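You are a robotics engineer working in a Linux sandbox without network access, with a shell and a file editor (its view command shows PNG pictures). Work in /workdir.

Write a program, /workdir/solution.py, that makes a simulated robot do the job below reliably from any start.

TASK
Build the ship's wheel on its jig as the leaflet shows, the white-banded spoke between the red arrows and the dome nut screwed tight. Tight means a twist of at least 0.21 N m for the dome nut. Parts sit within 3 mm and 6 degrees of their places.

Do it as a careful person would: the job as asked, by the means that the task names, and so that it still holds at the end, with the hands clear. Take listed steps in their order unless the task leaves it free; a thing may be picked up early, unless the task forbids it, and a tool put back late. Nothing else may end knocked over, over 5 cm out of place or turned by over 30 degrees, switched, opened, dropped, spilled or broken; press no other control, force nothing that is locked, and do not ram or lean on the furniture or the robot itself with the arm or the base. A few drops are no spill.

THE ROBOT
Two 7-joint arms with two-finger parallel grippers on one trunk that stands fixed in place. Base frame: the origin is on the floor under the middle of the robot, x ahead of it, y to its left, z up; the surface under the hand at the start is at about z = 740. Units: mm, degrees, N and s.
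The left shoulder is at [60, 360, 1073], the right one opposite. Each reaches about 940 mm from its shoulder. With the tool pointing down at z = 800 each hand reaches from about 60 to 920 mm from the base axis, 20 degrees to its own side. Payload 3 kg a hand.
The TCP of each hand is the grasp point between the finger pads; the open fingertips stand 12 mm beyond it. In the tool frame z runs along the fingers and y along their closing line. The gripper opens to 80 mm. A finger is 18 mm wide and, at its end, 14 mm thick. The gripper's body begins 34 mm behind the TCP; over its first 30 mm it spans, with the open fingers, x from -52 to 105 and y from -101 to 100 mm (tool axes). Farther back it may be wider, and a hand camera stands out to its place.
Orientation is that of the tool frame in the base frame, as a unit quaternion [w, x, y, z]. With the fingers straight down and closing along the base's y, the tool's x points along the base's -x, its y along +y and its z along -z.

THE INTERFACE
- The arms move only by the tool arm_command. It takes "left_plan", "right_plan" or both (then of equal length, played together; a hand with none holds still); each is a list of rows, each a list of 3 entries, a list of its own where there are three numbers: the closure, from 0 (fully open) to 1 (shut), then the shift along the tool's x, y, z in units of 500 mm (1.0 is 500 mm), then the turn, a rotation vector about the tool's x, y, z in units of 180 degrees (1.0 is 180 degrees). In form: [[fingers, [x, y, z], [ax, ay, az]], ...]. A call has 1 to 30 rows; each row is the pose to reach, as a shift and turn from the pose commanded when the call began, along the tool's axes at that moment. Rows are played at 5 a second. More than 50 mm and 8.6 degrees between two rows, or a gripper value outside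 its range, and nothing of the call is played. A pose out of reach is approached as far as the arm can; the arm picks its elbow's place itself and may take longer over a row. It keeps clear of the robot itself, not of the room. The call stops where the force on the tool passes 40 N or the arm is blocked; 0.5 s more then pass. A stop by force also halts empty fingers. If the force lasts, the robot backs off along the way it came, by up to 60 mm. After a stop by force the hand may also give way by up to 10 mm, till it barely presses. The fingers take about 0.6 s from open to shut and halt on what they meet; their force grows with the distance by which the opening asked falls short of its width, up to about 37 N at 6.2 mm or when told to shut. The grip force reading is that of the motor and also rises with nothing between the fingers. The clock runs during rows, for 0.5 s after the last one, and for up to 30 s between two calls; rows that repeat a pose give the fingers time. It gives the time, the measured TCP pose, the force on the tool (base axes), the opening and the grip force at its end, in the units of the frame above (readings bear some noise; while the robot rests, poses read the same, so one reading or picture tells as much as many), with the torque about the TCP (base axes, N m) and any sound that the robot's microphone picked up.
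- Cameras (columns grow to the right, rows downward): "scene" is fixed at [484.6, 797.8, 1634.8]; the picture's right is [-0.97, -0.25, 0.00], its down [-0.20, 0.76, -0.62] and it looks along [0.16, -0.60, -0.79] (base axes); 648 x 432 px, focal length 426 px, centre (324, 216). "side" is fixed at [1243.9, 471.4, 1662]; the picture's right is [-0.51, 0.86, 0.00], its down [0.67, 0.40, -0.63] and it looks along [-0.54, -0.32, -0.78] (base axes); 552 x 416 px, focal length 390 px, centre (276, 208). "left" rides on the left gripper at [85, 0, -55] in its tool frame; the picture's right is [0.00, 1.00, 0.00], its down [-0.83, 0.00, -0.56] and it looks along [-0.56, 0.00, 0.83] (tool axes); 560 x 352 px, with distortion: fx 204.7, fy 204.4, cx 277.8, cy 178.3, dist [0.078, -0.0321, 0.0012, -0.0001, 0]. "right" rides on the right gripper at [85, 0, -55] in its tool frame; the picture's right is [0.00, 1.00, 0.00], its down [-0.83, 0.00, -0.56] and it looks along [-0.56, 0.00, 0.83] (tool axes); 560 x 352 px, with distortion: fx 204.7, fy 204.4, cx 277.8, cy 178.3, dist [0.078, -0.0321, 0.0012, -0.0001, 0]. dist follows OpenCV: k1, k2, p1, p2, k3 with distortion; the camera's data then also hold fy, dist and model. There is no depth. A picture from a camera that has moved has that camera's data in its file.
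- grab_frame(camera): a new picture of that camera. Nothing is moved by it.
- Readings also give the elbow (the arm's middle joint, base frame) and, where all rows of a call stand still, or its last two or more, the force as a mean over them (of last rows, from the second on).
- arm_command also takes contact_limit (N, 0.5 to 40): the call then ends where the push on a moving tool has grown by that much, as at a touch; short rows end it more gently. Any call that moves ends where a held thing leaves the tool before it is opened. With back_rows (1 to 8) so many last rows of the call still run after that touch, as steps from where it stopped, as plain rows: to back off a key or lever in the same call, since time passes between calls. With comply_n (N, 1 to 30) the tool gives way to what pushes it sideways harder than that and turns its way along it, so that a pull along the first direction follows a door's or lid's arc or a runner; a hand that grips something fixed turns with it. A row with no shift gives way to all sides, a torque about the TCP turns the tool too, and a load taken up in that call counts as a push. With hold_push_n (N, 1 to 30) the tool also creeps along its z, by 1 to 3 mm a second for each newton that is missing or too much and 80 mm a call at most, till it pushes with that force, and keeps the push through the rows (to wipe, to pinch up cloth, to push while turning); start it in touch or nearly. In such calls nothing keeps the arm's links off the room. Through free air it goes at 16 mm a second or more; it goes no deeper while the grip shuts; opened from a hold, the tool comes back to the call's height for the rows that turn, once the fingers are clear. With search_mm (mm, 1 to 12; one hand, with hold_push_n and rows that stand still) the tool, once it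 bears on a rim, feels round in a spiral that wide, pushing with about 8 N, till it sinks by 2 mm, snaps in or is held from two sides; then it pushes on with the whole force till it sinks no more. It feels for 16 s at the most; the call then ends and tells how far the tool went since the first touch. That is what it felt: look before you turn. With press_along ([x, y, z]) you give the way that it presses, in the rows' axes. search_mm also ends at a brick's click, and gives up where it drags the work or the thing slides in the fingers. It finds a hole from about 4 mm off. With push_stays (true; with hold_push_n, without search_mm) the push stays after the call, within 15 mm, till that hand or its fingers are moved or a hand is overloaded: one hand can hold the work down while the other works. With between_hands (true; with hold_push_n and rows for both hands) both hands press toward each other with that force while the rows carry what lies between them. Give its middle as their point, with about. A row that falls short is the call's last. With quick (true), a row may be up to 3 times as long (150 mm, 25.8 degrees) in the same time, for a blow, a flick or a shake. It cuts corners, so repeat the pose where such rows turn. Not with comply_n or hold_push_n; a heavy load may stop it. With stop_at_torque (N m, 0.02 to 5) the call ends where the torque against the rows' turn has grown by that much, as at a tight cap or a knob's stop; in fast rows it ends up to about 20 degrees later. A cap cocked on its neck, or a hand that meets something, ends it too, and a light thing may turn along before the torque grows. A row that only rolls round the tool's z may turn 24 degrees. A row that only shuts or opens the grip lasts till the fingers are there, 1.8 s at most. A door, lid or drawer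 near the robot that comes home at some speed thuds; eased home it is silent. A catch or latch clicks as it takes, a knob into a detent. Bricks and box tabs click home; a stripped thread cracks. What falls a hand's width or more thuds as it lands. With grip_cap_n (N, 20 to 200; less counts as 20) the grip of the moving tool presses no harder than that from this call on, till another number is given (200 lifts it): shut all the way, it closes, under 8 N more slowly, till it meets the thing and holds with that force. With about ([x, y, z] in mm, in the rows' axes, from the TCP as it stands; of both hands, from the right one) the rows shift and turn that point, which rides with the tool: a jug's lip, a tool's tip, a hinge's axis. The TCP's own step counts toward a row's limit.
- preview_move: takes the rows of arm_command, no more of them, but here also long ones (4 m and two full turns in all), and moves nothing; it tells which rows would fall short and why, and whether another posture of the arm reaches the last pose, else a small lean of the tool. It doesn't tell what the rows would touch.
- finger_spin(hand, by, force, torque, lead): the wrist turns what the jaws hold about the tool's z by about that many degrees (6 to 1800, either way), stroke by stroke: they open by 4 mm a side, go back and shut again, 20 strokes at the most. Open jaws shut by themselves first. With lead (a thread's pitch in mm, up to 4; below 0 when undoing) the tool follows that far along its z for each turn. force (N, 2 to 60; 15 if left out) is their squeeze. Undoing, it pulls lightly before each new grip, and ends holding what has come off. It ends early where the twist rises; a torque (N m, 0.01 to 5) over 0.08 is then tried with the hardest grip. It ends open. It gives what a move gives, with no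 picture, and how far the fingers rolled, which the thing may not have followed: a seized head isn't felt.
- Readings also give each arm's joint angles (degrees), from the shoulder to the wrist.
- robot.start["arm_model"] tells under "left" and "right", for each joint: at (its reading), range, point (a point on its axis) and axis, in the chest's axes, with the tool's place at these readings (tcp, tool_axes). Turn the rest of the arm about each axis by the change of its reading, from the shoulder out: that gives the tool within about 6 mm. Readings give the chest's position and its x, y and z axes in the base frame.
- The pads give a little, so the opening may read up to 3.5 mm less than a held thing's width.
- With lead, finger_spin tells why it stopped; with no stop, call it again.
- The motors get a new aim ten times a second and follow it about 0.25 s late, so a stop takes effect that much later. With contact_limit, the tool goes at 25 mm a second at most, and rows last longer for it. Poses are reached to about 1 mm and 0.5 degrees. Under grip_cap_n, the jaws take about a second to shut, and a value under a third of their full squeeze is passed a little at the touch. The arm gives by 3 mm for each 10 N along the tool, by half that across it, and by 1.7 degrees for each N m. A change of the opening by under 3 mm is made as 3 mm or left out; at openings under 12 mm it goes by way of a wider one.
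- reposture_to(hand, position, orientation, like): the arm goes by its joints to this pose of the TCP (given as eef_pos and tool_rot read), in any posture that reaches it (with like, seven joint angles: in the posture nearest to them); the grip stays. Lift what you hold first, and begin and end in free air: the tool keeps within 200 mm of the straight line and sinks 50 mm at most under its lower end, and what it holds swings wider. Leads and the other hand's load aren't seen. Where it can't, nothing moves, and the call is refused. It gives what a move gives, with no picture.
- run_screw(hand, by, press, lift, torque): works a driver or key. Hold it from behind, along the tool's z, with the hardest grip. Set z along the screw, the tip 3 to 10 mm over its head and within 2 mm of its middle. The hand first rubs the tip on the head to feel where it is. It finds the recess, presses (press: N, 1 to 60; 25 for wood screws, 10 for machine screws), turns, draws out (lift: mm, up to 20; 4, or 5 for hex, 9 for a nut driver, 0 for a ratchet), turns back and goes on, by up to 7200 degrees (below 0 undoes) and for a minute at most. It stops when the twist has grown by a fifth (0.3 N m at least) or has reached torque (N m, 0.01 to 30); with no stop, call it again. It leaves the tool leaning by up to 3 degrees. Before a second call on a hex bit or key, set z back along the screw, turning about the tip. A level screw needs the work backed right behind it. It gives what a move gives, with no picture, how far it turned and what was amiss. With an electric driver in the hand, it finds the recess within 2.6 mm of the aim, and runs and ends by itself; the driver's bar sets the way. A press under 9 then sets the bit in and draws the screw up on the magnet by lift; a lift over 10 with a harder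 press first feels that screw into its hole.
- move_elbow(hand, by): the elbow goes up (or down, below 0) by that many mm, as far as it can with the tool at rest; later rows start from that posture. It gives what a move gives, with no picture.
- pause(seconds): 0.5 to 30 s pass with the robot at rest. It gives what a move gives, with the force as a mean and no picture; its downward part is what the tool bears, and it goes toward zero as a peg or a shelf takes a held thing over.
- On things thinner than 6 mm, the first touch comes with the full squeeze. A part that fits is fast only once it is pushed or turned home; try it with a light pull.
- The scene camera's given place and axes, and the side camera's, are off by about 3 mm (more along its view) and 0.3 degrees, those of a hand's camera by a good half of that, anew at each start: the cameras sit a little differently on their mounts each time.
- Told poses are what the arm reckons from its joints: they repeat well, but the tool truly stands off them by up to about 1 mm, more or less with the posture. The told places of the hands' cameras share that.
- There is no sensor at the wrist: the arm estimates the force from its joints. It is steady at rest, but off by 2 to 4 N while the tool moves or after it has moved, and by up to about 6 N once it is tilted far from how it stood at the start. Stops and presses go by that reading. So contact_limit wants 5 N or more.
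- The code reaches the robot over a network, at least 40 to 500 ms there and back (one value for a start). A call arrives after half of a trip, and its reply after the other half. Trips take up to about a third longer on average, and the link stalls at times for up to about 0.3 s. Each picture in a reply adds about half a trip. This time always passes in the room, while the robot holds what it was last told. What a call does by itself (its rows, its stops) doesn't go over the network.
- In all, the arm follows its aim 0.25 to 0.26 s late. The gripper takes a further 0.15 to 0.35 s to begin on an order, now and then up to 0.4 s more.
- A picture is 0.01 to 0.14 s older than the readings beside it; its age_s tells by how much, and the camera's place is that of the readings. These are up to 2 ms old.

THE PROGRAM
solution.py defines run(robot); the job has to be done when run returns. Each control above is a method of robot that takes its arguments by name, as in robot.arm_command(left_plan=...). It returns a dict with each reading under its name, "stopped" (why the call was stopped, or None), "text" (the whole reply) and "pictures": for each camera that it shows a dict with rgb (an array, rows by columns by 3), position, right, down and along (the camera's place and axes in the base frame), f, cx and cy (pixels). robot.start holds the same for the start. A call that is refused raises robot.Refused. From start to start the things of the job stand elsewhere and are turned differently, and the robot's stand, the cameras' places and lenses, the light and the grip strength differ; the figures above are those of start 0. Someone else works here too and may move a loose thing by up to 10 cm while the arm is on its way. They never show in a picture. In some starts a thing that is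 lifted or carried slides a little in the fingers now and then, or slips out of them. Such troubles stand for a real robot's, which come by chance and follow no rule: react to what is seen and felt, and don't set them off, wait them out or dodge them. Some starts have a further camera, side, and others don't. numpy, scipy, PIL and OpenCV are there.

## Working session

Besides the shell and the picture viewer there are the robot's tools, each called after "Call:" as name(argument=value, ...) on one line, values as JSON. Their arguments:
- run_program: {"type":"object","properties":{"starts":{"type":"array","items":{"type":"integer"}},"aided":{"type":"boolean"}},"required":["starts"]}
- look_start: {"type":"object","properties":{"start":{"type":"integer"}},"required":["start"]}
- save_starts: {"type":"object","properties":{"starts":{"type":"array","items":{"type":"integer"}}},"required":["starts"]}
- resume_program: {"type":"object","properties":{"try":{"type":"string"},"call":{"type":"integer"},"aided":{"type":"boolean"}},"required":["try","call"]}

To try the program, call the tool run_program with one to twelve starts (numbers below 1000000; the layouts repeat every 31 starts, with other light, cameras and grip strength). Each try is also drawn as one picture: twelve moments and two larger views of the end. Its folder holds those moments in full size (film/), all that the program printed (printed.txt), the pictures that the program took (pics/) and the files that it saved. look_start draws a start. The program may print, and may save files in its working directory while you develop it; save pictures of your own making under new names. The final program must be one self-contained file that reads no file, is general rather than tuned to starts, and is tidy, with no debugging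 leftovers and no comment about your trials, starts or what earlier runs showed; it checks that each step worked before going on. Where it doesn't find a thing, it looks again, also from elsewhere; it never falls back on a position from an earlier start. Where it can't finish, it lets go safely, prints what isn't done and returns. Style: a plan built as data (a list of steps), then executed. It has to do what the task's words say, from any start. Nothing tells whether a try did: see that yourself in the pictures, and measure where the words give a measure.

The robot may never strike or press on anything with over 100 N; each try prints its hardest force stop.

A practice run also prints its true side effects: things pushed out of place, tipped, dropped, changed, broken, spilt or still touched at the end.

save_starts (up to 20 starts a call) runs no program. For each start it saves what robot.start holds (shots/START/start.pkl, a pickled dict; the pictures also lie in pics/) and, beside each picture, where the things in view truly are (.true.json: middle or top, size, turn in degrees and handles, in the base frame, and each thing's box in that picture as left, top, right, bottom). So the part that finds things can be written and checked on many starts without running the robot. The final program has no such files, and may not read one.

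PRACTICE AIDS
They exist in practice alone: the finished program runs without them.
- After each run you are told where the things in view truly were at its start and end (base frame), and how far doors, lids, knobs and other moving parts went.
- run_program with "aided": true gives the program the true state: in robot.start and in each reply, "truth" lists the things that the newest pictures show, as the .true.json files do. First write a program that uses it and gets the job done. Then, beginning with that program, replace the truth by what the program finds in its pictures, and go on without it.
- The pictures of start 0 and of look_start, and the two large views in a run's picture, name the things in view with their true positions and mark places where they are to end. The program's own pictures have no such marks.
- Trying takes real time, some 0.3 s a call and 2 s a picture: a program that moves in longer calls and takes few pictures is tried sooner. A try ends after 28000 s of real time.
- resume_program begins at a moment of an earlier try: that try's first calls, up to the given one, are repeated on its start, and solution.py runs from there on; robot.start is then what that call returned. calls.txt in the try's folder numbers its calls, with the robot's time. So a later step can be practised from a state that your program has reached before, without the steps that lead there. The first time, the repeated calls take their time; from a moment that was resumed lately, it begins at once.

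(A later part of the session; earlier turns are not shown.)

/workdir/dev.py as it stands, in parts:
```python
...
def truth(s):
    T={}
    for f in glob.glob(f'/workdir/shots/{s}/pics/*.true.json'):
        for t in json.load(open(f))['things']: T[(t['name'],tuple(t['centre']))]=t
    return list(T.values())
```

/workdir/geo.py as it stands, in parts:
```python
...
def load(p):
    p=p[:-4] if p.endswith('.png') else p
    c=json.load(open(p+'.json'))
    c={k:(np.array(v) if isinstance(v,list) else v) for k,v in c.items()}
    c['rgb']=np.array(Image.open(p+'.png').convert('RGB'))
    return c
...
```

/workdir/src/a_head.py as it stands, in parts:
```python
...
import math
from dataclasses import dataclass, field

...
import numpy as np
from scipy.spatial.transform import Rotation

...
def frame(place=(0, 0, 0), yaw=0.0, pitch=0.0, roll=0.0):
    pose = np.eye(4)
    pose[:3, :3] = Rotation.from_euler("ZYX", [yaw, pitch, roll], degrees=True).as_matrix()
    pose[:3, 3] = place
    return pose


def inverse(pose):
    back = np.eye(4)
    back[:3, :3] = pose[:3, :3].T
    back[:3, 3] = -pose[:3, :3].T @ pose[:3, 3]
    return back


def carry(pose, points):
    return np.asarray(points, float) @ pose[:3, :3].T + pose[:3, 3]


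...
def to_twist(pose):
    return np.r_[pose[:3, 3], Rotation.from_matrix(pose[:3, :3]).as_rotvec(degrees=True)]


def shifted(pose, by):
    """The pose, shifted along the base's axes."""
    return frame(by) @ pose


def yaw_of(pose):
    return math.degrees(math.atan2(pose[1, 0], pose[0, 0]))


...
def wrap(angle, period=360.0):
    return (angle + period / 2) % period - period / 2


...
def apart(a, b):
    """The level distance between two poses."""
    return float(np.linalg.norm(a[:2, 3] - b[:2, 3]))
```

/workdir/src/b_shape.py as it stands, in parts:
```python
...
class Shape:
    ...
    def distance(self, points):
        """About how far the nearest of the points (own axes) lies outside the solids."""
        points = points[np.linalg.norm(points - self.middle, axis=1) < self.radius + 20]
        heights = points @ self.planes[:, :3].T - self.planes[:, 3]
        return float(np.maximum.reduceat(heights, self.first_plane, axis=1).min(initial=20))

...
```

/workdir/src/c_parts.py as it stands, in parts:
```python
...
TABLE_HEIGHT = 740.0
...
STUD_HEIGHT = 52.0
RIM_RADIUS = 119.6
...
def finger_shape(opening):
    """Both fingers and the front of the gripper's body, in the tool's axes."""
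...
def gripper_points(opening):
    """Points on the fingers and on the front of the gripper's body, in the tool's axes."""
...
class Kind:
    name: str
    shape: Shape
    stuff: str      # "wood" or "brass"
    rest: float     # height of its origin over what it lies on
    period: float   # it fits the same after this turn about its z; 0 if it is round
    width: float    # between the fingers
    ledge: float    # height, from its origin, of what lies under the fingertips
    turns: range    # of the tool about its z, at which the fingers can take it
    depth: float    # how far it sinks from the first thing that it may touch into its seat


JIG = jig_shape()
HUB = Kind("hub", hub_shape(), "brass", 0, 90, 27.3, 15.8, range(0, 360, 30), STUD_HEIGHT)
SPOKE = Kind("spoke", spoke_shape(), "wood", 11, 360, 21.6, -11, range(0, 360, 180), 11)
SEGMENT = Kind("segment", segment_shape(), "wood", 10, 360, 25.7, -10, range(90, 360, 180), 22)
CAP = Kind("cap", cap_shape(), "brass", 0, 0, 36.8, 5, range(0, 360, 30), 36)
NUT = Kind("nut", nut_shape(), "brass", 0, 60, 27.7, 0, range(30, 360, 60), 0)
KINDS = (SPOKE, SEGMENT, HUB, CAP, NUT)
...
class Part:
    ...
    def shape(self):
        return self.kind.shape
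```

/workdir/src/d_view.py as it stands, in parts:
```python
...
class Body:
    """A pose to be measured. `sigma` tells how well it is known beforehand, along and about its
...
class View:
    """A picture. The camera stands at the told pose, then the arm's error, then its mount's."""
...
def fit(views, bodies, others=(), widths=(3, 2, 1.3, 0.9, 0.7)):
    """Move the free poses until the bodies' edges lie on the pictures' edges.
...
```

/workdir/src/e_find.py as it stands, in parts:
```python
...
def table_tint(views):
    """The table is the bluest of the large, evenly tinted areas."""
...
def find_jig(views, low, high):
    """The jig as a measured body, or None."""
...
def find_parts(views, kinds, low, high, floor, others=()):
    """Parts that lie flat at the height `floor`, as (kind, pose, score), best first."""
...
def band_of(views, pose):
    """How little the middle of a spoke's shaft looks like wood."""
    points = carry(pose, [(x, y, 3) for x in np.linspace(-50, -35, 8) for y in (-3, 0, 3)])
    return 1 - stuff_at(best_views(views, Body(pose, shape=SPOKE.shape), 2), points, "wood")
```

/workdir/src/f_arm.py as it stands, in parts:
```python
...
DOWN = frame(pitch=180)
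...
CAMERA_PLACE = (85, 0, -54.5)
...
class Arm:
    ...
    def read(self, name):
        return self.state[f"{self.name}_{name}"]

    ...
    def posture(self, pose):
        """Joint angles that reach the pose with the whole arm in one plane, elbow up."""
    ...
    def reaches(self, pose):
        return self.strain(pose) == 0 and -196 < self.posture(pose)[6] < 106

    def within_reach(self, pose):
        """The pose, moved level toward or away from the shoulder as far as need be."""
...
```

Call:
run_program(starts=[15,19,22,34,36,42,47,59])

```text
start 15: the program ran to its end; ended at 57 s after 35 calls; force stops 0; side effects: none; picture: runs/009_start15/film.png
truly, at the start (base frame, mm): wheel hub middle [796.0, -208.0, 758.0], turned -104.0 degrees; wheel spoke middle [780.0, 364.0, 751.0], turned 90.0 degrees; rim segment middle [553.0, -166.0, 750.0], turned 2.0 degrees; wheel spoke middle [643.0, 357.0, 751.0], turned -89.0 degrees; rim segment middle [608.0, -348.0, 750.0], turned -39.0 degrees; king spoke middle [685.0, 346.0, 751.0], turned 89.0 degrees; rim segment middle [624.0, -224.0, 750.0], turned -3.0 degrees; wheel spoke middle [897.0, 320.0, 751.0], turned 104.0 degrees; rim segment middle [588.0, -451.0, 750.0], turned 63.0 degrees; wheel spoke middle [545.0, 347.0, 751.0], turned -86.0 degrees; rim segment middle [706.0, -246.0, 750.0], turned 9.0 degrees; wheel spoke middle [729.0, 310.0, 751.0], turned -93.0 degrees; rim segment middle [731.0, -444.0, 750.0], turned 105.0 degrees; wheel spoke middle [824.0, 293.0, 751.0], turned 91.0 degrees; rim segment middle [918.0, -301.0, 750.0], turned -91.0 degrees; wheel spoke middle [597.0, 352.0, 751.0], turned 91.0 degrees
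truly, at the end (base frame, mm): wheel hub middle [796.0, -208.0, 758.0], turned -104.0 degrees; wheel spoke middle [780.0, 364.0, 751.0], turned 90.0 degrees; rim segment middle [553.0, -166.0, 750.0], turned 2.0 degrees; wheel spoke middle [643.0, 357.0, 751.0], turned -89.0 degrees; rim segment middle [608.0, -348.0, 750.0], turned -39.0 degrees; king spoke middle [685.0, 346.0, 751.0], turned 89.0 degrees; rim segment middle [624.0, -224.0, 750.0], turned -3.0 degrees; wheel spoke middle [897.0, 320.0, 751.0], turned 104.0 degrees; rim segment middle [588.0, -451.0, 750.0], turned 63.0 degrees; wheel spoke middle [545.0, 347.0, 751.0], turned -86.0 degrees; rim segment middle [706.0, -246.0, 750.0], turned 9.0 degrees; wheel spoke middle [729.0, 310.0, 751.0], turned -93.0 degrees; rim segment middle [731.0, -444.0, 750.0], turned 105.0 degrees; wheel spoke middle [824.0, 293.0, 751.0], turned 91.0 degrees; rim segment middle [918.0, -301.0, 750.0], turned -91.0 degrees; wheel spoke middle [597.0, 352.0, 751.0], turned 91.0 degrees

start 19: the program ran to its end; ended at 64 s after 43 calls; force stops 0; side effects: none; picture: runs/009_start19/film.png
truly, at the start (base frame, mm): wheel hub middle [610.0, -167.0, 758.0], turned -14.0 degrees; wheel spoke middle [531.0, 342.0, 751.0], turned 93.0 degrees; rim segment middle [316.0, -227.0, 750.0], turned 4.0 degrees; wheel spoke middle [396.0, 331.0, 751.0], turned -93.0 degrees; rim segment middle [350.0, -347.0, 750.0], turned -134.0 degrees; king spoke middle [439.0, 364.0, 751.0], turned 90.0 degrees; rim segment middle [371.0, -249.0, 750.0], turned -6.0 degrees; wheel spoke middle [616.0, 319.0, 751.0], turned 91.0 degrees; rim segment middle [432.0, -498.0, 750.0], turned 31.0 degrees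; wheel spoke middle [302.0, 282.0, 751.0], turned -85.0 degrees; rim segment middle [432.0, -214.0, 750.0], turned -11.0 degrees; wheel spoke middle [481.0, 350.0, 751.0], turned -88.0 degrees; rim segment middle [441.0, -336.0, 750.0], turned 3.0 degrees; wheel spoke middle [576.0, 346.0, 751.0], turned -90.0 degrees; rim segment middle [507.0, -217.0, 750.0], turned 21.0 degrees; wheel spoke middle [348.0, 364.0, 751.0], turned 90.0 degrees
truly, at the end (base frame, mm): wheel hub middle [610.0, -167.0, 758.0], turned -14.0 degrees; wheel spoke middle [531.0, 342.0, 751.0], turned 93.0 degrees; rim segment middle [316.0, -227.0, 750.0], turned 4.0 degrees; wheel spoke middle [396.0, 331.0, 751.0], turned -93.0 degrees; rim segment middle [350.0, -347.0, 750.0], turned -134.0 degrees; king spoke middle [439.0, 364.0, 751.0], turned 90.0 degrees; rim segment middle [371.0, -249.0, 750.0], turned -6.0 degrees; wheel spoke middle [616.0, 319.0, 751.0], turned 91.0 degrees; rim segment middle [432.0, -498.0, 750.0], turned 31.0 degrees; wheel spoke middle [302.0, 282.0, 751.0], turned -85.0 degrees; rim segment middle [432.0, -214.0, 750.0], turned -11.0 degrees; wheel spoke middle [481.0, 350.0, 751.0], turned -88.0 degrees; rim segment middle [441.0, -336.0, 750.0], turned 3.0 degrees; wheel spoke middle [576.0, 346.0, 751.0], turned -90.0 degrees; rim segment middle [507.0, -217.0, 750.0], turned 21.0 degrees; wheel spoke middle [348.0, 364.0, 751.0], turned 90.0 degrees

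start 22: the program ran to its end; ended at 61 s after 35 calls; force stops 0; side effects: none; picture: runs/009_start22/film.png
truly, at the start (base frame, mm): wheel hub middle [912.0, -220.0, 758.0], turned -104.0 degrees; wheel spoke middle [781.0, 373.0, 751.0], turned 86.0 degrees; rim segment middle [590.0, -402.0, 750.0], turned -102.0 degrees; wheel spoke middle [638.0, 346.0, 751.0], turned -88.0 degrees; rim segment middle [779.0, -144.0, 750.0], turned -177.0 degrees; king spoke middle [687.0, 369.0, 751.0], turned 87.0 degrees; rim segment middle [514.0, -319.0, 750.0], turned 13.0 degrees; wheel spoke middle [881.0, 341.0, 751.0], turned 90.0 degrees; rim segment middle [584.0, -289.0, 750.0], turned 1.0 degrees; wheel spoke middle [550.0, 368.0, 751.0], turned -86.0 degrees; rim segment middle [586.0, -176.0, 750.0], turned -163.0 degrees; wheel spoke middle [735.0, 398.0, 751.0], turned -90.0 degrees; rim segment middle [685.0, -359.0, 750.0], turned 10.0 degrees; wheel spoke middle [836.0, 359.0, 751.0], turned -91.0 degrees; rim segment middle [673.0, -165.0, 750.0], turned -49.0 degrees; wheel spoke middle [598.0, 414.0, 751.0], turned 90.0 degrees
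truly, at the end (base frame, mm): wheel hub middle [912.0, -220.0, 758.0], turned -104.0 degrees; wheel spoke middle [781.0, 373.0, 751.0], turned 86.0 degrees; rim segment middle [590.0, -402.0, 750.0], turned -102.0 degrees; wheel spoke middle [638.0, 346.0, 751.0], turned -88.0 degrees; rim segment middle [779.0, -144.0, 750.0], turned -177.0 degrees; king spoke middle [687.0, 369.0, 751.0], turned 87.0 degrees; rim segment middle [514.0, -319.0, 750.0], turned 13.0 degrees; wheel spoke middle [881.0, 341.0, 751.0], turned 90.0 degrees; rim segment middle [584.0, -289.0, 750.0], turned 1.0 degrees; wheel spoke middle [550.0, 368.0, 751.0], turned -86.0 degrees; rim segment middle [586.0, -176.0, 750.0], turned -163.0 degrees; wheel spoke middle [735.0, 398.0, 751.0], turned -90.0 degrees; rim segment middle [685.0, -359.0, 750.0], turned 10.0 degrees; wheel spoke middle [836.0, 359.0, 751.0], turned -91.0 degrees; rim segment middle [673.0, -165.0, 750.0], turned -49.0 degrees; wheel spoke middle [598.0, 414.0, 751.0], turned 90.0 degrees

start 34: the program ran to its end; ended at 53 s after 35 calls; force stops 0; side effects: none; picture: runs/009_start34/film.png
truly, at the start (base frame, mm): wheel hub middle [708.0, -45.0, 758.0], turned 150.0 degrees; wheel spoke middle [636.0, 471.0, 751.0], turned 91.0 degrees; rim segment middle [391.0, -156.0, 750.0], turned -3.0 degrees; wheel spoke middle [492.0, 392.0, 751.0], turned -88.0 degrees; rim segment middle [401.0, -285.0, 750.0], turned 7.0 degrees; king spoke middle [538.0, 448.0, 751.0], turned 93.0 degrees; rim segment middle [453.0, -176.0, 750.0], turned -1.0 degrees; wheel spoke middle [732.0, 491.0, 751.0], turned 81.0 degrees; rim segment middle [519.0, -276.0, 750.0], turned 13.0 degrees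; wheel spoke middle [387.0, 423.0, 751.0], turned -96.0 degrees; rim segment middle [528.0, -169.0, 750.0], turned -18.0 degrees; wheel spoke middle [584.0, 435.0, 751.0], turned -90.0 degrees; rim segment middle [661.0, -181.0, 750.0], turned -28.0 degrees; wheel spoke middle [675.0, 435.0, 751.0], turned -90.0 degrees; rim segment middle [849.0, -173.0, 750.0], turned 145.0 degrees; wheel spoke middle [446.0, 478.0, 751.0], turned 88.0 degrees
truly, at the end (base frame, mm): wheel hub middle [708.0, -45.0, 758.0], turned 150.0 degrees; wheel spoke middle [636.0, 471.0, 751.0], turned 91.0 degrees; rim segment middle [391.0, -156.0, 750.0], turned -3.0 degrees; wheel spoke middle [492.0, 392.0, 751.0], turned -88.0 degrees; rim segment middle [401.0, -285.0, 750.0], turned 7.0 degrees; king spoke middle [538.0, 448.0, 751.0], turned 93.0 degrees; rim segment middle [453.0, -176.0, 750.0], turned -1.0 degrees; wheel spoke middle [732.0, 491.0, 751.0], turned 81.0 degrees; rim segment middle [519.0, -276.0, 750.0], turned 13.0 degrees; wheel spoke middle [387.0, 423.0, 751.0], turned -96.0 degrees; rim segment middle [528.0, -169.0, 750.0], turned -18.0 degrees; wheel spoke middle [584.0, 435.0, 751.0], turned -90.0 degrees; rim segment middle [661.0, -181.0, 750.0], turned -28.0 degrees; wheel spoke middle [675.0, 435.0, 751.0], turned -90.0 degrees; rim segment middle [849.0, -173.0, 750.0], turned 145.0 degrees; wheel spoke middle [446.0, 478.0, 751.0], turned 88.0 degrees

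start 36: the program ran to its end; ended at 58 s after 35 calls; force stops 0; side effects: none; picture: runs/009_start36/film.png
truly, at the start (base frame, mm): wheel hub middle [613.0, -122.0, 758.0], turned 30.0 degrees; wheel spoke middle [530.0, 464.0, 751.0], turned 90.0 degrees; rim segment middle [291.0, -126.0, 750.0], turned 0.0 degrees; wheel spoke middle [397.0, 422.0, 751.0], turned -92.0 degrees; rim segment middle [303.0, -250.0, 750.0], turned -175.0 degrees; king spoke middle [439.0, 464.0, 751.0], turned 90.0 degrees; rim segment middle [412.0, -104.0, 750.0], turned 152.0 degrees; wheel spoke middle [615.0, 501.0, 751.0], turned 90.0 degrees; rim segment middle [374.0, -218.0, 750.0], turned -9.0 degrees; wheel spoke middle [304.0, 462.0, 751.0], turned -90.0 degrees; rim segment middle [402.0, -349.0, 750.0], turned -61.0 degrees; wheel spoke middle [490.0, 456.0, 751.0], turned -90.0 degrees; rim segment middle [461.0, -247.0, 750.0], turned 41.0 degrees; wheel spoke middle [570.0, 424.0, 751.0], turned -88.0 degrees; rim segment middle [514.0, -110.0, 750.0], turned -13.0 degrees; wheel spoke middle [347.0, 468.0, 751.0], turned 92.0 degrees
truly, at the end (base frame, mm): wheel hub middle [613.0, -122.0, 758.0], turned 30.0 degrees; wheel spoke middle [530.0, 464.0, 751.0], turned 90.0 degrees; rim segment middle [291.0, -126.0, 750.0], turned 0.0 degrees; wheel spoke middle [397.0, 422.0, 751.0], turned -92.0 degrees; rim segment middle [303.0, -250.0, 750.0], turned -175.0 degrees; king spoke middle [439.0, 464.0, 751.0], turned 90.0 degrees; rim segment middle [412.0, -104.0, 750.0], turned 152.0 degrees; wheel spoke middle [615.0, 501.0, 751.0], turned 90.0 degrees; rim segment middle [374.0, -218.0, 750.0], turned -9.0 degrees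; wheel spoke middle [304.0, 462.0, 751.0], turned -90.0 degrees; rim segment middle [402.0, -349.0, 750.0], turned -61.0 degrees; wheel spoke middle [490.0, 456.0, 751.0], turned -90.0 degrees; rim segment middle [461.0, -247.0, 750.0], turned 41.0 degrees; wheel spoke middle [570.0, 424.0, 751.0], turned -88.0 degrees; rim segment middle [514.0, -110.0, 750.0], turned -13.0 degrees; wheel spoke middle [347.0, 468.0, 751.0], turned 92.0 degrees

start 42: the program ran to its end; ended at 62 s after 43 calls; force stops 0; side effects: none; picture: runs/009_start42/film.png
truly, at the start (base frame, mm): wheel hub middle [813.0, -140.0, 758.0], turned 42.0 degrees; wheel spoke middle [731.0, 404.0, 751.0], turned 92.0 degrees; rim segment middle [498.0, -24.0, 750.0], turned 20.0 degrees; wheel spoke middle [593.0, 436.0, 751.0], turned -90.0 degrees; rim segment middle [506.0, -318.0, 750.0], turned -176.0 degrees; king spoke middle [638.0, 408.0, 751.0], turned 95.0 degrees; rim segment middle [539.0, -135.0, 750.0], turned -2.0 degrees; wheel spoke middle [884.0, 490.0, 751.0], turned 89.0 degrees; rim segment middle [572.0, -250.0, 750.0], turned 8.0 degrees; wheel spoke middle [488.0, 468.0, 751.0], turned -91.0 degrees; rim segment middle [601.0, -135.0, 750.0], turned -8.0 degrees; wheel spoke middle [684.0, 436.0, 751.0], turned -90.0 degrees; rim segment middle [627.0, -266.0, 750.0], turned -1.0 degrees; wheel spoke middle [812.0, 469.0, 751.0], turned -109.0 degrees; rim segment middle [715.0, -124.0, 750.0], turned -8.0 degrees; wheel spoke middle [535.0, 466.0, 751.0], turned 91.0 degrees
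truly, at the end (base frame, mm): wheel hub middle [813.0, -140.0, 758.0], turned 42.0 degrees; wheel spoke middle [731.0, 404.0, 751.0], turned 92.0 degrees; rim segment middle [498.0, -24.0, 750.0], turned 20.0 degrees; wheel spoke middle [593.0, 436.0, 751.0], turned -90.0 degrees; rim segment middle [506.0, -318.0, 750.0], turned -176.0 degrees; king spoke middle [638.0, 408.0, 751.0], turned 95.0 degrees; rim segment middle [539.0, -135.0, 750.0], turned -2.0 degrees; wheel spoke middle [884.0, 490.0, 751.0], turned 89.0 degrees; rim segment middle [572.0, -250.0, 750.0], turned 8.0 degrees; wheel spoke middle [488.0, 468.0, 751.0], turned -91.0 degrees; rim segment middle [601.0, -135.0, 750.0], turned -8.0 degrees; wheel spoke middle [684.0, 436.0, 751.0], turned -90.0 degrees; rim segment middle [627.0, -266.0, 750.0], turned -1.0 degrees; wheel spoke middle [812.0, 469.0, 751.0], turned -109.0 degrees; rim segment middle [715.0, -124.0, 750.0], turned -8.0 degrees; wheel spoke middle [535.0, 466.0, 751.0], turned 91.0 degrees

start 47: the program ran to its end; ended at 53 s after 35 calls; force stops 0; side effects: none; picture: runs/009_start47/film.png
truly, at the start (base frame, mm): wheel hub middle [857.0, -29.0, 758.0], turned 0.0 degrees; wheel spoke middle [730.0, 471.0, 751.0], turned 95.0 degrees; rim segment middle [513.0, -147.0, 750.0], turned 1.0 degrees; wheel spoke middle [593.0, 436.0, 751.0], turned -90.0 degrees; rim segment middle [484.0, -266.0, 750.0], turned -2.0 degrees; king spoke middle [631.0, 484.0, 751.0], turned 90.0 degrees; rim segment middle [571.0, -131.0, 750.0], turned 15.0 degrees; wheel spoke middle [853.0, 382.0, 751.0], turned 95.0 degrees; rim segment middle [557.0, -252.0, 750.0], turned -22.0 degrees; wheel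 spoke middle [488.0, 417.0, 751.0], turned -88.0 degrees; rim segment middle [646.0, -108.0, 750.0], turned 9.0 degrees; wheel spoke middle [681.0, 428.0, 751.0], turned -91.0 degrees; rim segment middle [640.0, -260.0, 750.0], turned 3.0 degrees; wheel spoke middle [798.0, 460.0, 751.0], turned -89.0 degrees; rim segment middle [766.0, -388.0, 750.0], turned 124.0 degrees; wheel spoke middle [543.0, 439.0, 751.0], turned 96.0 degrees
truly, at the end (base frame, mm): wheel hub middle [857.0, -29.0, 758.0], turned 0.0 degrees; wheel spoke middle [730.0, 471.0, 751.0], turned 95.0 degrees; rim segment middle [513.0, -147.0, 750.0], turned 1.0 degrees; wheel spoke middle [593.0, 436.0, 751.0], turned -90.0 degrees; rim segment middle [484.0, -266.0, 750.0], turned -2.0 degrees; king spoke middle [631.0, 484.0, 751.0], turned 90.0 degrees; rim segment middle [571.0, -131.0, 750.0], turned 15.0 degrees; wheel spoke middle [853.0, 382.0, 751.0], turned 95.0 degrees; rim segment middle [557.0, -252.0, 750.0], turned -22.0 degrees; wheel spoke middle [488.0, 417.0, 751.0], turned -88.0 degrees; rim segment middle [646.0, -108.0, 750.0], turned 9.0 degrees; wheel spoke middle [681.0, 428.0, 751.0], turned -91.0 degrees; rim segment middle [640.0, -260.0, 750.0], turned 3.0 degrees; wheel spoke middle [798.0, 460.0, 751.0], turned -89.0 degrees; rim segment middle [766.0, -388.0, 750.0], turned 124.0 degrees; wheel spoke middle [543.0, 439.0, 751.0], turned 96.0 degrees

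start 59: the program ran to its end; ended at 61 s after 43 calls; force stops 0; side effects: none; picture: runs/009_start59/film.png
truly, at the start (base frame, mm): wheel hub middle [688.0, -155.0, 758.0], turned -90.0 degrees; wheel spoke middle [530.0, 464.0, 751.0], turned 90.0 degrees; rim segment middle [326.0, -130.0, 750.0], turned -31.0 degrees; wheel spoke middle [397.0, 450.0, 751.0], turned -91.0 degrees; rim segment middle [506.0, -386.0, 750.0], turned 138.0 degrees; king spoke middle [440.0, 453.0, 751.0], turned 90.0 degrees; rim segment middle [407.0, -375.0, 750.0], turned -123.0 degrees; wheel spoke middle [655.0, 503.0, 751.0], turned 86.0 degrees; rim segment middle [349.0, -289.0, 750.0], turned -80.0 degrees; wheel spoke middle [305.0, 453.0, 751.0], turned -86.0 degrees; rim segment middle [395.0, -133.0, 750.0], turned -4.0 degrees; wheel spoke middle [481.0, 451.0, 751.0], turned -92.0 degrees; rim segment middle [433.0, -271.0, 750.0], turned 7.0 degrees; wheel spoke middle [596.0, 481.0, 751.0], turned -97.0 degrees; rim segment middle [584.0, -138.0, 750.0], turned -13.0 degrees; wheel spoke middle [348.0, 464.0, 751.0], turned 90.0 degrees
truly, at the end (base frame, mm): wheel hub middle [688.0, -155.0, 758.0], turned -90.0 degrees; wheel spoke middle [530.0, 464.0, 751.0], turned 90.0 degrees; rim segment middle [326.0, -130.0, 750.0], turned -31.0 degrees; wheel spoke middle [397.0, 450.0, 751.0], turned -91.0 degrees; rim segment middle [506.0, -386.0, 750.0], turned 138.0 degrees; king spoke middle [440.0, 453.0, 751.0], turned 90.0 degrees; rim segment middle [407.0, -375.0, 750.0], turned -123.0 degrees; wheel spoke middle [655.0, 503.0, 751.0], turned 86.0 degrees; rim segment middle [349.0, -289.0, 750.0], turned -80.0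 degrees; wheel spoke middle [305.0, 453.0, 751.0], turned -86.0 degrees; rim segment middle [395.0, -133.0, 750.0], turned -4.0 degrees; wheel spoke middle [481.0, 451.0, 751.0], turned -92.0 degrees; rim segment middle [433.0, -271.0, 750.0], turned 7.0 degrees; wheel spoke middle [596.0, 481.0, 751.0], turned -97.0 degrees; rim segment middle [584.0, -138.0, 750.0], turned -13.0 degrees; wheel spoke middle [348.0, 464.0, 751.0], turned 90.0 degrees
```

```bash
cd /workdir && cat >> dev.py <<'EOF'
def log(*a,level=1): pass
def kept(run,own_mounts=None):
    run=glob.glob(f'/workdir/runs/{run}*')[0]
    K=pickle.load(open(run+'/kept.pkl','rb'))
    files=sorted((f for f in glob.glob(run+'/pics/*.png') if '/000_' not in f and ('left' in f or 'right' in f)),key=lambda f:int(os.path.basename(f).split('_')[0]))
    class L:
        def __len__(s): return min(len(K),len(files))
        def __getitem__(s,i):
            k=K[i];p=geo.load(files[i]);p['position']=carry(k['tcp'],CAMERA_PLACE)
            v=View(p,own_mounts[k['name']] if own_mounts else Body(k['mount']),k['table']);v.blockers=[Body(k['tcp'],shape=finger_shape(k['gap']))]
            v.name=f"{i} {os.path.basename(files[i])}";v.k=k;v.file=files[i]
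            return v
    return L()
EOF
cat > d1.py <<'EOF'
exec(open('dev.py').read())
def survey(s):
    M={h:Body(np.eye(4)) for h in('left','right')}
    K=kept(f'009_start{s}',M);V=[K[i] for i in range(len(K))]
    J0=find_jig(V[:1],(200,-600),(1050,700)).pose;J0[2,3]=752
    for h,idx in(('left',range(1,5)),('right',range(8,12))):
        own=[v for v in V if v.k['name']==h];t=table_tint(own)
        for v in own:v.table=t
        M[h].sigma[:]=(2,2,2,.3,.3,.3);J=Body(J0,(3,3,0,0,0,1),JIG);sh=fit([V[i] for i in idx],[J],widths=(4,3,2,1.3,.9,.7));M[h].sigma[:]=0
        print(' ',h,to_twist(J.pose)[[0,1,5]],M[h].twist,'%.2f'%sh[0],t)
    return V,J.pose
if __name__=='__main__':
  for s in map(int,sys.argv[1:]):
    t0=time.time();V,J=survey(s);t1=time.time()
    c=J[:2,3]
    F=find_parts(V,KINDS,c+(-270,-640),c+(340,540),740)
    print(s,[sum(k is K for k,_,_ in F) for K in KINDS],'%.1f %.1f s'%(t1-t0,time.time()-t1))
    T=truth(s%31);out=[]
    for k,p,sc in F:
        mid=carry(p,[-15.7 if k is SPOKE else 0,0,0])[:2]
        t=min(T,key=lambda t:np.linalg.norm(mid-t['centre'][:2]));d=np.linalg.norm(mid-t['centre'][:2])
        if d<15 and k.name in t['name']: out.append(f"{k.name[:3]} {sc:.2f} d{d:.0f} y{wrap(yaw_of(p)-t['yaw'],k.period):.0f}"+(f" b{band_of(V,p):.1f}{'K' if 'king' in t['name'] else ''}" if k is SPOKE else ''))
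        else: out.append(f"*{k.name} {sc:.2f} {mid.round()}"+(f" on {t['name']}" if d<30 else ''))
    print('   ','; '.join(out))
EOF
(python3 d1.py 15 19 22 34 > o0.txt &  python3 d1.py 36 42 47 59 > o1.txt; wait; cat o0.txt o1.txt)
```

```text
  left [735.65  19.88   0.03] [-0.2  -0.28  2.16 -0.11 -0.03  0.01] 0.91 [-0.14 -0.09]
  right [736.37  18.53  -0.16] [ 0.51  0.07  2.19 -0.08  0.    0.14] 0.90 [-0.16 -0.09]
15 [8, 8, 1, 1, 1] 1.5 4.8 s
    spo 0.93 d1 y-0 b0.0; spo 0.93 d0 y0 b0.0; spo 0.92 d1 y0 b0.0; spo 0.92 d0 y0 b0.0; spo 0.92 d1 y0 b0.0; spo 0.92 d1 y-0 b0.0; spo 0.91 d0 y-0 b0.9K; spo 0.90 d0 y0 b0.0; *cap 0.93 [ 902. -422.]; seg 0.93 d3 y-0; seg 0.93 d3 y-0; seg 0.93 d3 y-0; *segment 0.92 [ 733. -367.]; seg 0.92 d4 y-0; seg 0.90 d2 y-1; seg 0.89 d1 y0; seg 0.89 d4 y-0; hub 0.85 d2 y0; *nut 0.85 [556. -78.]
  left [485.08  19.79  -0.15] [-0.35  0.62 -1.69 -0.17 -0.03  0.2 ] 0.89 [-0.01 -0.01]
  right [485.21  19.39   0.11] [ 0.92 -1.66 -1.81 -0.06 -0.03  0.05] 0.89 [-0.13 -0.06]
19 [8, 8, 1, 1, 1] 1.3 4.7 s
    spo 0.93 d1 y0 b0.0; spo 0.92 d1 y0 b0.0; spo 0.92 d0 y0 b0.0; spo 0.91 d0 y-0 b0.0; spo 0.91 d1 y-0 b0.0; spo 0.89 d0 y-0 b1.0K; spo 0.89 d0 y0 b0.0; spo 0.87 d1 y-0 b0.0; *cap 0.91 [ 549. -371.]; seg 0.90 d3 y-0; seg 0.90 d3 y0; seg 0.89 d2 y0; seg 0.87 d3 y0; seg 0.85 d2 y1; seg 0.85 d2 y0; hub 0.82 d1 y-0; seg 0.82 d3 y0; *segment 0.82 [ 802. -304.]; *nut 0.86 [ 309. -149.]
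  left [735.27  69.21  -0.09] [-1.7  -1.75  0.79 -0.15  0.01  0.15] 0.85 [-0.12 -0.07]
  right [735.69  69.9   -0.2 ] [ 0.88  1.62 -3.08 -0.06 -0.08  0.02] 0.89 [-0.1  -0.06]
22 [8, 8, 1, 1, 1] 1.3 4.9 s
    spo 0.91 d0 y-0 b0.0; spo 0.87 d2 y-0 b0.0; spo 0.86 d0 y-0 b0.0; spo 0.86 d0 y-0 b0.0; spo 0.85 d1 y0 b1.0K; spo 0.84 d2 y-0 b0.0; spo 0.83 d1 y-0 b0.0; spo 0.83 d1 y0 b0.0; *segment 0.91 [ 802. -304.]; seg 0.90 d2 y-0; *cap 0.87 [ 792. -426.]; seg 0.88 d3 y0; seg 0.87 d3 y0; hub 0.85 d1 y-1; seg 0.86 d3 y0; seg 0.85 d3 y0; seg 0.84 d1 y0; seg 0.82 d2 y-0; *nut 0.82 [608. -80.]
  left [585.18 119.89   0.23] [-0.22 -0.5   1.42 -0.12 -0.19 -0.17] 0.88 [-0.02 -0.01]
  right [584.39 120.55   0.09] [-0.36 -0.4  -3.02 -0.12 -0.14 -0.05] 0.87 [-0.06 -0.01]
34 [8, 8, 1, 1, 1] 1.5 4.6 s
    spo 0.92 d1 y0 b0.0; spo 0.91 d1 y0 b0.0; spo 0.91 d1 y-0 b0.0; spo 0.90 d1 y0 b0.0; spo 0.90 d1 y0 b1.0K; spo 0.90 d1 y0 b0.0; spo 0.89 d1 y0 b0.0; spo 0.88 d1 y1 b0.0; seg 0.91 d1 y-0; *cap 0.90 [ 726. -308.]; seg 0.89 d1 y0; seg 0.89 d2 y-1; seg 0.88 d1 y-0; seg 0.87 d2 y0; *segment 0.85 [ 596. -299.]; seg 0.84 d4 y0; seg 0.83 d2 y0; hub 0.74 d1 y-0; *nut 0.81 [441. -38.]
  left [485.53 120.5   -0.12] [ 3.02 -1.71 -0.05 -0.05 -0.16 -0.1 ] 0.90 [-0.08 -0.04]
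  right [484.68 120.3   -0.27] [ 0.48  0.74 -0.5  -0.04 -0.17 -0.06] 0.91 [-0.08 -0.03]
36 [8, 8, 1, 1, 1] 1.4 4.9 s
    spo 0.93 d1 y0 b0.0; spo 0.92 d1 y-0 b0.0; spo 0.92 d1 y-1 b0.0; spo 0.91 d1 y0 b0.0; spo 0.90 d0 y-0 b0.0; spo 0.90 d1 y-0 b1.0K; spo 0.89 d1 y0 b0.0; spo 0.88 d1 y-0 b0.0; *cap 0.91 [ 573. -311.]; seg 0.92 d2 y-0; seg 0.91 d4 y-0; *segment 0.91 [ 689. -299.]; seg 0.91 d1 y-0; seg 0.90 d2 y-0; seg 0.90 d3 y1; hub 0.87 d0 y-0; seg 0.83 d2 y-0; seg 0.80 d1 y-0; *nut 0.90 [290.  14.]
  left [684.78 119.77  -0.08] [-0.74  0.23 -1.7  -0.06 -0.    0.04] 0.89 [-0.09 -0.01]
  right [684.59 118.78   0.06] [-0.97 -0.48 -1.19 -0.13  0.03 -0.18] 0.87 [-0.06  0.01]
42 [8, 8, 1, 1, 1] 1.5 5.0 s
    spo 0.93 d0 y-0 b0.0; spo 0.92 d0 y-0 b0.0; spo 0.91 d0 y-0 b1.0K; spo 0.90 d0 y-0 b0.0; spo 0.90 d1 y-0 b0.0; spo 0.90 d0 y0 b0.0; spo 0.89 d1 y0 b0.0; spo 0.89 d1 y0 b0.0; seg 0.93 d2 y-0; seg 0.90 d2 y1; seg 0.89 d3 y1; seg 0.89 d2 y0; seg 0.89 d2 y-1; *cap 0.87 [ 792. -352.]; seg 0.88 d2 y0; hub 0.86 d1 y1; *segment 0.87 [ 688. -269.]; seg 0.85 d2 y0; *nut 0.81 [598. -49.]
  left [685.4  119.94   0.19] [-0.65 -1.35  0.16 -0.02 -0.04 -0.08] 0.89 [-0.14 -0.06]
  right [684.81 119.75   0.29] [ 0.43 -0.94 -0.61 -0.04  0.21 -0.02] 0.91 [-0.11 -0.06]
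47 [8, 8, 1, 1, 1] 1.3 4.9 s
    spo 0.94 d0 y0 b0.0; spo 0.91 d1 y0 b0.0; spo 0.90 d2 y0 b0.0; spo 0.90 d0 y-0 b0.0; spo 0.90 d1 y-0 b0.9K; spo 0.89 d0 y0 b0.0; spo 0.89 d1 y0 b0.0; spo 0.89 d1 y0 b0.0; seg 0.93 d2 y0; *cap 0.91 [ 746. -202.]; seg 0.92 d2 y-0; seg 0.91 d2 y0; seg 0.91 d2 y-0; seg 0.90 d2 y-0; seg 0.90 d3 y0; hub 0.84 d3 y0; seg 0.85 d2 y1; *segment 0.84 [ 639. -362.]; *nut 0.87 [547. -31.]
  left [485.26 120.17   0.08] [-0.16 -0.54 -3.81  0.04 -0.    0.07] 0.86 [-0.11 -0.06]
  right [484.7  120.26   0.18] [ 0.2   1.07 -2.48 -0.24 -0.07  0.07] 0.89 [-0.11 -0.06]
59 [8, 8, 1, 1, 1] 1.3 4.5 s
    spo 0.88 d0 y-0 b0.0; spo 0.87 d1 y1 b0.0; spo 0.86 d0 y-0 b1.0K; spo 0.86 d1 y-0 b0.0; spo 0.86 d0 y-0 b0.0; spo 0.85 d1 y-0 b0.0; spo 0.85 d1 y0 b0.0; spo 0.84 d1 y0 b0.0; *cap 0.93 [ 624. -348.]; seg 0.92 d1 y1; seg 0.92 d1 y1; *segment 0.91 [ 527. -264.]; seg 0.91 d2 y-0; seg 0.90 d2 y0; seg 0.88 d3 y0; seg 0.87 d1 y0; hub 0.84 d1 y0; seg 0.86 d2 y-1; *nut 0.80 [289.  56.]
```

```bash
cd /workdir && python3 - <<'EOF'
s=open('src/c_parts.py').read()
s=s.replace('''    depth: float    # how far it sinks from the first thing that it may touch into its seat
''','''    stages: tuple   # heights over its seat at which it is lined up, just clear of what it enters
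''')
s=s.replace('range(0, 360, 30), STUD_HEIGHT)','range(0, 360, 30), (56, 21))').replace('range(0, 360, 180), 11)','range(0, 360, 180), (14,))').replace('range(90, 360, 180), 22)','range(90, 360, 180), (25,))').replace('range(0, 360, 30), 36)','range(0, 360, 30), (40,))').replace('range(30, 360, 60), 0)','range(30, 360, 60), (5,))')
open('src/c_parts.py','w').write(s)
EOF
cat > src/g_ways.py <<'EOF'
# ---------------------------------------------------------------------------------------------
# Choosing grips and ways

SPARE_OPENING = 7.0
LIFT = 45.0
PITCHES = (0, 8, -9, 14, 20, 26)
ROLLS = (0, 7, -7, 13, -13, 18, -18)


@dataclass
class Way:
    """An arm takes a part with the tool at `grip` in the part's axes, and puts it at `goal`."""
    cost: float
    arm: Arm = None
    grip: np.ndarray = None
    goal: np.ndarray = None
    final: bool = True


@lru_cache(maxsize=None)
def open_gripper(kind):
    return gripper_points(kind.width + SPARE_OPENING)


@lru_cache(maxsize=None)
def grips_of(kind, rolls=(0,)):
    """Grips with the fingertips just clear of what lies under them, each with its awkwardness."""
    grips = []
    for turn, pitch, roll in product(kind.turns, PITCHES, rolls):
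        grip = frame(yaw=turn) @ DOWN @ frame(pitch=pitch, roll=roll)
        tips = open_gripper(kind)[open_gripper(kind)[:, 2] > 0]
        grip[:3, 3] = (*-4 * grip[:2, 2], kind.ledge + 3 - carry(grip, tips)[:, 2].min())
        grips.append((0.5 * abs(pitch) + 1.5 * abs(roll), grip))
    return sorted(grips, key=lambda pair: pair[0])


def clearance(points, things):
    return min([thing.shape.distance(carry(inverse(thing.pose), points)) for thing in things] + [20.0])


def effort(arm, tool, lift=LIFT):
    """How awkward it is to come down to the tool's pose; infinite where the arm cannot."""
    if not (arm.reaches(tool) and arm.reaches(shifted(tool, (0, 0, lift)))):
        return math.inf
    elbow, wrist, roll = arm.posture(tool)[[3, 5, 6]]
    return 0.6 * max(66 - elbow, elbow - 156, 0) + 0.3 * max(16 - wrist, 0) + 0.01 * abs(roll + 45)


def crowding(kind, tool, things):
    """How near the open gripper comes to other things; infinite where it would land on one."""
    points = carry(tool, open_gripper(kind))
    gap = min(clearance(points, things), points[:, 2].min() - TABLE_HEIGHT + 1)
    return 6 * max(3 - gap, 0) if gap > -0.5 else math.inf


def alike(kind, pose):
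    """The poses in which a part sits just as it does in this one."""
    return [pose @ frame(yaw=turn) for turn in range(0, 360, int(kind.period) or 30)]


def direct_way(arms, part, seat, things):
    """The easiest way to take a part straight to its seat."""
    kind, best, goals = part.kind, Way(math.inf), alike(part.kind, seat)
    for (cost, grip), arm in product(grips_of(kind), arms):
        tool = part.pose @ grip
        if kind is NUT and cost > 0 or cost >= best.cost:
            break
        cost += effort(arm, tool)
        if cost >= best.cost:
            continue
        roll = arm.posture(tool)[6]
        costs = [effort(arm, goal @ grip, kind.stages[0] + 10) + 0.02 * abs(arm.posture(goal @ grip)[6] - roll)
                 for goal in goals]
        cost, goal = cost + min(costs), goals[int(np.argmin(costs))]
        if cost < best.cost:
            cost += crowding(kind, tool, things) + crowding(kind, goal @ grip, things)
        if cost < best.cost:
            best = Way(cost, arm, grip, goal)
    return best


def ways_to_take(arms, part, things):
    """The best few grips for only moving a part over the table, in which it may sit askew."""
    ways = []
    for arm in arms:
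        own = [Way(cost + effort(arm, part.pose @ grip), arm, grip) for cost, grip in grips_of(part.kind, ROLLS)]
        own = sorted((way for way in own if way.cost < math.inf), key=lambda way: way.cost)[:40]
        for way in own:
            way.cost += crowding(part.kind, part.pose @ way.grip, things)
        ways += sorted((way for way in own if way.cost < math.inf), key=lambda way: way.cost)[:3]
    return ways


def relay_way(arms, takes, part, seat, things, spots):
    """The easiest way to a free spot on the table from which a direct way leads to the seat."""
    kind, best = part.kind, Way(math.inf)
    outline = kind.shape.points[::7]
    placers = [arm for arm in arms if any(effort(arm, goal @ grip) < math.inf
                                          for goal in alike(kind, seat) for _, grip in grips_of(kind))]
    for take, placer in product(takes, placers):
        spans = np.array([np.linalg.norm(spots - arm.shoulder[:2], axis=1) for arm in (take.arm, placer)])
        trouble = np.maximum(np.abs(spans - 560) - 150, 0).sum(0) + 0.1 * np.linalg.norm(spots - part.pose[:2, 3], axis=1)
        tried = 0
        for spot in spots[np.argsort(trouble)]:
            poses = [frame([*spot, TABLE_HEIGHT + kind.rest], yaw) for yaw in range(0, 360, 30)]
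            if tried > 25 or take.cost >= best.cost:
                break
            if clearance(poses[0][None, :3, 3], things) < 20:
                continue
            for pose in poses:
                cost = take.cost + effort(take.arm, pose @ take.grip)
                if cost >= best.cost or clearance(carry(pose, outline), things) < 14:
                    continue
                tried += 1
                cost += crowding(kind, pose @ take.grip, things) + direct_way([placer], Part(kind, pose), seat, things).cost
                if cost < best.cost:
                    best = Way(cost, take.arm, take.grip, pose, final=False)
    return best


def carrying_path(arm, kind, held, goal, things):
    """Tool poses that take a held part to the goal, level and as low as the things allow."""
    start, to_tool = arm.pose @ held, inverse(held)
    bearings = [math.degrees(math.atan2(*(pose[1::-1, 3] - arm.shoulder[1::-1]))) for pose in (start, goal)]
    rolled = arm.side * (arm.posture(goal @ to_tool)[6] - arm.posture(arm.pose)[6]) + bearings[1] - bearings[0]
    turn = rolled + wrap(yaw_of(goal) - yaw_of(start) - rolled)
    shares = np.linspace(0, 1, math.ceil(max(apart(start, goal) / 30, abs(turn) / 7, 1)) + 1)
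    points = np.r_[carry(held, kind.shape.points[::9]), open_gripper(kind)[::3]]
    for height in (34, 44, 56, 76):
        level = TABLE_HEIGHT + height + kind.rest
        path = [frame([*(start[:2, 3] + share * (goal[:2, 3] - start[:2, 3])), max(level, min(start[2, 3], goal[2, 3]))],
                      yaw_of(start) + share * turn) for share in shares]
        path = [arm.within_reach(pose @ to_tool) for pose in path]
        if all(clearance(carry(pose, points), things) > 7 for pose in path):
            break
    return path + [goal @ to_tool]
EOF
sed -i 's/^from dataclasses import dataclass, field/from dataclasses import dataclass\nfrom functools import lru_cache\nfrom itertools import product/; s/^from scipy.spatial.transform import Rotation/from scipy.optimize import linear_sum_assignment\nfrom scipy.spatial.transform import Rotation/' src/a_head.py
cat > p1.py <<'EOF'
exec(open('dev.py').read())
L={**pickle.load(open('lay0.pkl','rb')),**pickle.load(open('lay1.pkl','rb'))}
class Rb: start=pickle.load(open('shots/0/start.pkl','rb'))
arms=[Arm(Rb,'left'),Arm(Rb,'right')]
def layout(s):
    J,F=L[s];J=frame([round((J[0,3]-35)/50)*50+35,round((J[1,3]-20)/50)*50+20,752])
    P=[]
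    for t in truth(s):
        if any(np.linalg.norm(np.array(t['centre'][:2])-q.c)<5 for q in P): continue
        k=SPOKE if 'spoke' in t['name'] else SEGMENT if 'segment' in t['name'] else HUB
        p=frame([*t['centre'][:2],740+k.rest],t['yaw'])
        if k is SPOKE:p=p@frame((15.0,0,0))
        P.append(Part(k,p,'king' in t['name']));P[-1].c=np.array(t['centre'][:2])
    for name,p,sc in F:
        k={k.name:k for k in KINDS}[name]
        if k in(SEGMENT,CAP,NUT) and all(np.linalg.norm(p[:2,3]-q.c)>45 for q in P) and sum(q.kind is k for q in P)<(8 if k is SEGMENT else 1) and p[0,3]<J[0,3]+330 and p[1,3]<J[1,3]+150:
            P.append(Part(k,p));P[-1].c=p[:2,3]
    return J,P
STEPS=[(HUB,0)]+[(SPOKE,a) for a in(0,90,180,270,45,135,225,315)]+[(SEGMENT,a+22.5) for a in(0,90,180,270,45,135,225,315)]+[(CAP,0),(NUT,0)]
def seat(J,k,a): return J@frame(yaw=a)@frame((RIM_RADIUS,0,k.rest)) if k in(SPOKE,SEGMENT) else J@frame((0,0,{HUB:0,CAP:16.5,NUT:50}[k]))
if __name__=='__main__':
  for s in range(int(sys.argv[1]),31,2):
    J,P=layout(s);fixed=[Body(J,shape=JIG)];out=[];t0=time.time()
    hull=cv2.convexHull(np.array([p.c for p in P]+[J[:2,3]],np.float32))
    spots=np.array([(x,y) for x in range(260,950,20) for y in range(-520,520,20) if cv2.pointPolygonTest(hull,(x,y),True)>0],float)
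    for i,(k,a) in enumerate(STEPS):
        rem=[b for kk,b in STEPS[i:] if kk is k];cand=[p for p in P if p.kind is k]
        if k is SPOKE and a==0: rem=[0];cand=[p for p in cand if p.banded]
        if not cand: out.append('-');continue
        W=[[direct_way(arms,p,seat(J,k,b),fixed+([q for q in P if q is not p] if b==a else [])) for p in cand] for b in rem]
        r,c=linear_sum_assignment(np.minimum([[w.cost for w in row] for row in W],80))
        if 0 not in r: out.append('-');continue
        p=cand[c[0]];w=W[0][c[0]];P.remove(p);tag=''
        if w.cost>70:
            w=relay_way(arms,ways_to_take(arms,p,fixed+P),p,seat(J,k,a),fixed+P,spots);tag='R'
        out.append(f"{tag}{w.arm.name[0] if w.arm else '!!!'+k.name+str(p.c.round())}{w.cost:.0f}")
        fixed.append(Part(k,seat(J,k,a)))
    print(s,J[:2,3],out[0],'|',*out[1:9],'|',*out[9:17],'|',*out[17:],'%.0fs'%(time.time()-t0),flush=True)
EOF
(python3 p1.py 0 > o0.txt &  python3 p1.py 1 > o1.txt; wait; sort -n o0.txt o1.txt)
```

```text
0 [685. 120.] r5 | l7 l1 l3 l3 l2 l4 l12 l9 | l1 l3 r3 r4 l6 r12 r4 l12 | r5 l1 2s
1 [535.  70.] r1 | l5 l1 r12 l2 l2 l15 l1 l14 | l1 r5 r3 r2 l1 r3 r7 l1 | r0 l0 1s
2 [635.  70.] r1 | l3 l10 l3 r1 l2 l4 l1 l2 | l0 r3 r6 r2 l1 r4 r4 l3 | r5 l1 1s
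3 [585. 120.] r0 | l3 l1 l17 l1 l7 l3 l1 l4 | l0 r4 Rr21 r2 l1 r4 r3 l2 | r0 r1 2s
4 [685.  70.] r11 | l10 l1 l5 l1 l2 l4 l1 Rl37 | l5 l3 r1 r1 l5 r3 r2 R!!!segment[ 684. -161.]inf | r1 r2 4s
5 [485. 120.] r1 | l9 l3 l17 l1 l2 Rr31 l4 l18 | l0 r3 l3 r9 l1 r3 l4 r1 | r0 r2 5s
6 [585. 120.] r0 | l3 l1 l16 l1 l8 l3 l3 l2 | l1 r10 r16 r1 l1 l2 r2 l1 | r0 r1 2s
7 [585. 120.] r1 | l3 l8 l3 r1 l2 l3 l3 l2 | l13 r15 r1 r5 l4 r2 l1 l1 | r0 r2 2s
8 [585.  70.] r1 | l3 l1 l3 l3 l2 r3 l1 l10 | l11 r4 r1 r3 l1 r1 l2 r4 | r1 Rl30 4s
9 [585. 120.] r1 | l3 l1 l16 l1 l8 l3 l1 l4 | l0 l2 l4 r3 l1 l6 r2 l1 | r0 l1 2s
10 [585. 120.] r1 | l3 l1 l3 l17 l8 l3 l1 l4 | l1 l2 r2 r2 l1 Rr34 l4 l1 | r0 r0 2s
11 [685. 120.] r6 | l7 l1 l3 l1 l2 l3 l3 Rl45 | l1 l2 r3 r5 l10 r4 r4 l12 | r5 l1 3s
12 [635. 120.] r1 | l3 l1 l9 l1 l3 l2 l1 l2 | l0 l2 r1 r3 l1 r1 r5 Rr20 | R!!!cap[ 929. -255.]inf l1 2s
13 [485. 120.] l0 | l8 l3 l20 l1 l2 Rr35 l4 l14 | l0 r3 r7 l2 l1 r1 - r1 | r0 l2 3s
14 [685.  70.] r10 | l10 l2 l3 l4 l2 l4 l1 Rl34 | l8 r8 r3 r2 l1 r1 r2 R!!!segment[ 645. -313.]inf | r20 r2 4s
15 [735.  20.] r5 | R!!!spoke[685. 346.]inf l1 l3 Rl38 l17 l4 l2 Rl29 | R!!!segment[ 706. -246.]inf r9 r2 r5 l1 r2 r4 R!!!segment[ 918. -301.]inf | r21 l1 3s
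16 [685. 120.] r28 | l8 l1 l3 l4 l2 l4 l1 Rl23 | l1 l2 r1 r5 l1 r1 r3 l13 | r5 l1 2s
17 [635. 120.] r1 | l3 l1 l12 l1 l3 l2 l1 l3 | l0 r20 r24 r1 l1 r2 r4 l1 | r13 r10 1s
18 [685. 120.] r15 | l7 l2 l3 l1 l2 l4 l3 Rl36 | l1 l7 r5 r4 l1 r5 r14 Rr41 | r5 l7 4s
19 [485.  20.] r0 | l15 l2 r3 r1 Rr9 l8 l17 l4 | l8 r3 l4 l2 l1 r6 l3 l2 | r1 l1 5s
20 [635.  70.] r1 | l3 l3 l3 l10 l5 l5 l6 l4 | l0 r3 r1 r3 Rr30 r2 l2 r9 | r0 r0 3s
21 [635.  70.] r1 | l3 l1 l3 l13 l4 l2 l2 l2 | l0 r3 r1 r3 l1 r1 r9 r6 | r16 l2 2s
22 [735.  70.] r28 | l22 l1 l3 l13 l10 l4 l7 R!!!spoke[881. 341.]inf | R!!!segment[ 514. -319.]inf r16 r1 r6 l5 r4 r2 R!!!segment[ 797. -305.]inf | r8 l6 2s
23 [635. 120.] r0 | l3 l1 l12 l1 l2 l4 l2 l2 | l1 l2 r1 r6 l1 r1 r5 l1 | r0 r11 1s
24 [685.  70.] r1 | l10 l1 l3 l3 l2 l4 l1 Rl24 | l5 l3 r5 r2 l2 r3 r4 R!!!segment[ 700. -299.]inf | r0 r0 4s
25 [535.  70.] r1 | l5 l1 r3 l1 l2 l13 l2 l13 | l0 r5 l2 r3 l1 r2 r3 r2 | r0 l1 1s
26 [685. 120.] r5 | l7 l2 l5 l1 l2 l4 l1 Rl27 | l1 l2 r11 r3 l1 r1 r4 l17 | r13 l1 2s
27 [685. 120.] r16 | l7 l1 l3 l3 l6 l2 l1 l9 | l1 l3 l1 r6 l3 r2 r2 l15 | r22 l21 2s
28 [485. 120.] r1 | l9 l3 l14 l2 l2 Rr36 l4 l17 | l0 r3 r2 l2 l1 r5 r9 l1 | r0 - 5s
29 [535.  70.] r0 | l5 l1 l15 l1 l2 l21 l2 l16 | l0 r3 r6 l7 l1 r4 l1 r0 | r0 l1 1s
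30 [585. 120.] r1 | l3 l1 l18 l2 l12 l4 l17 l9 | l0 l2 r1 r1 l1 r4 r5 l2 | r0 r0 2s
```

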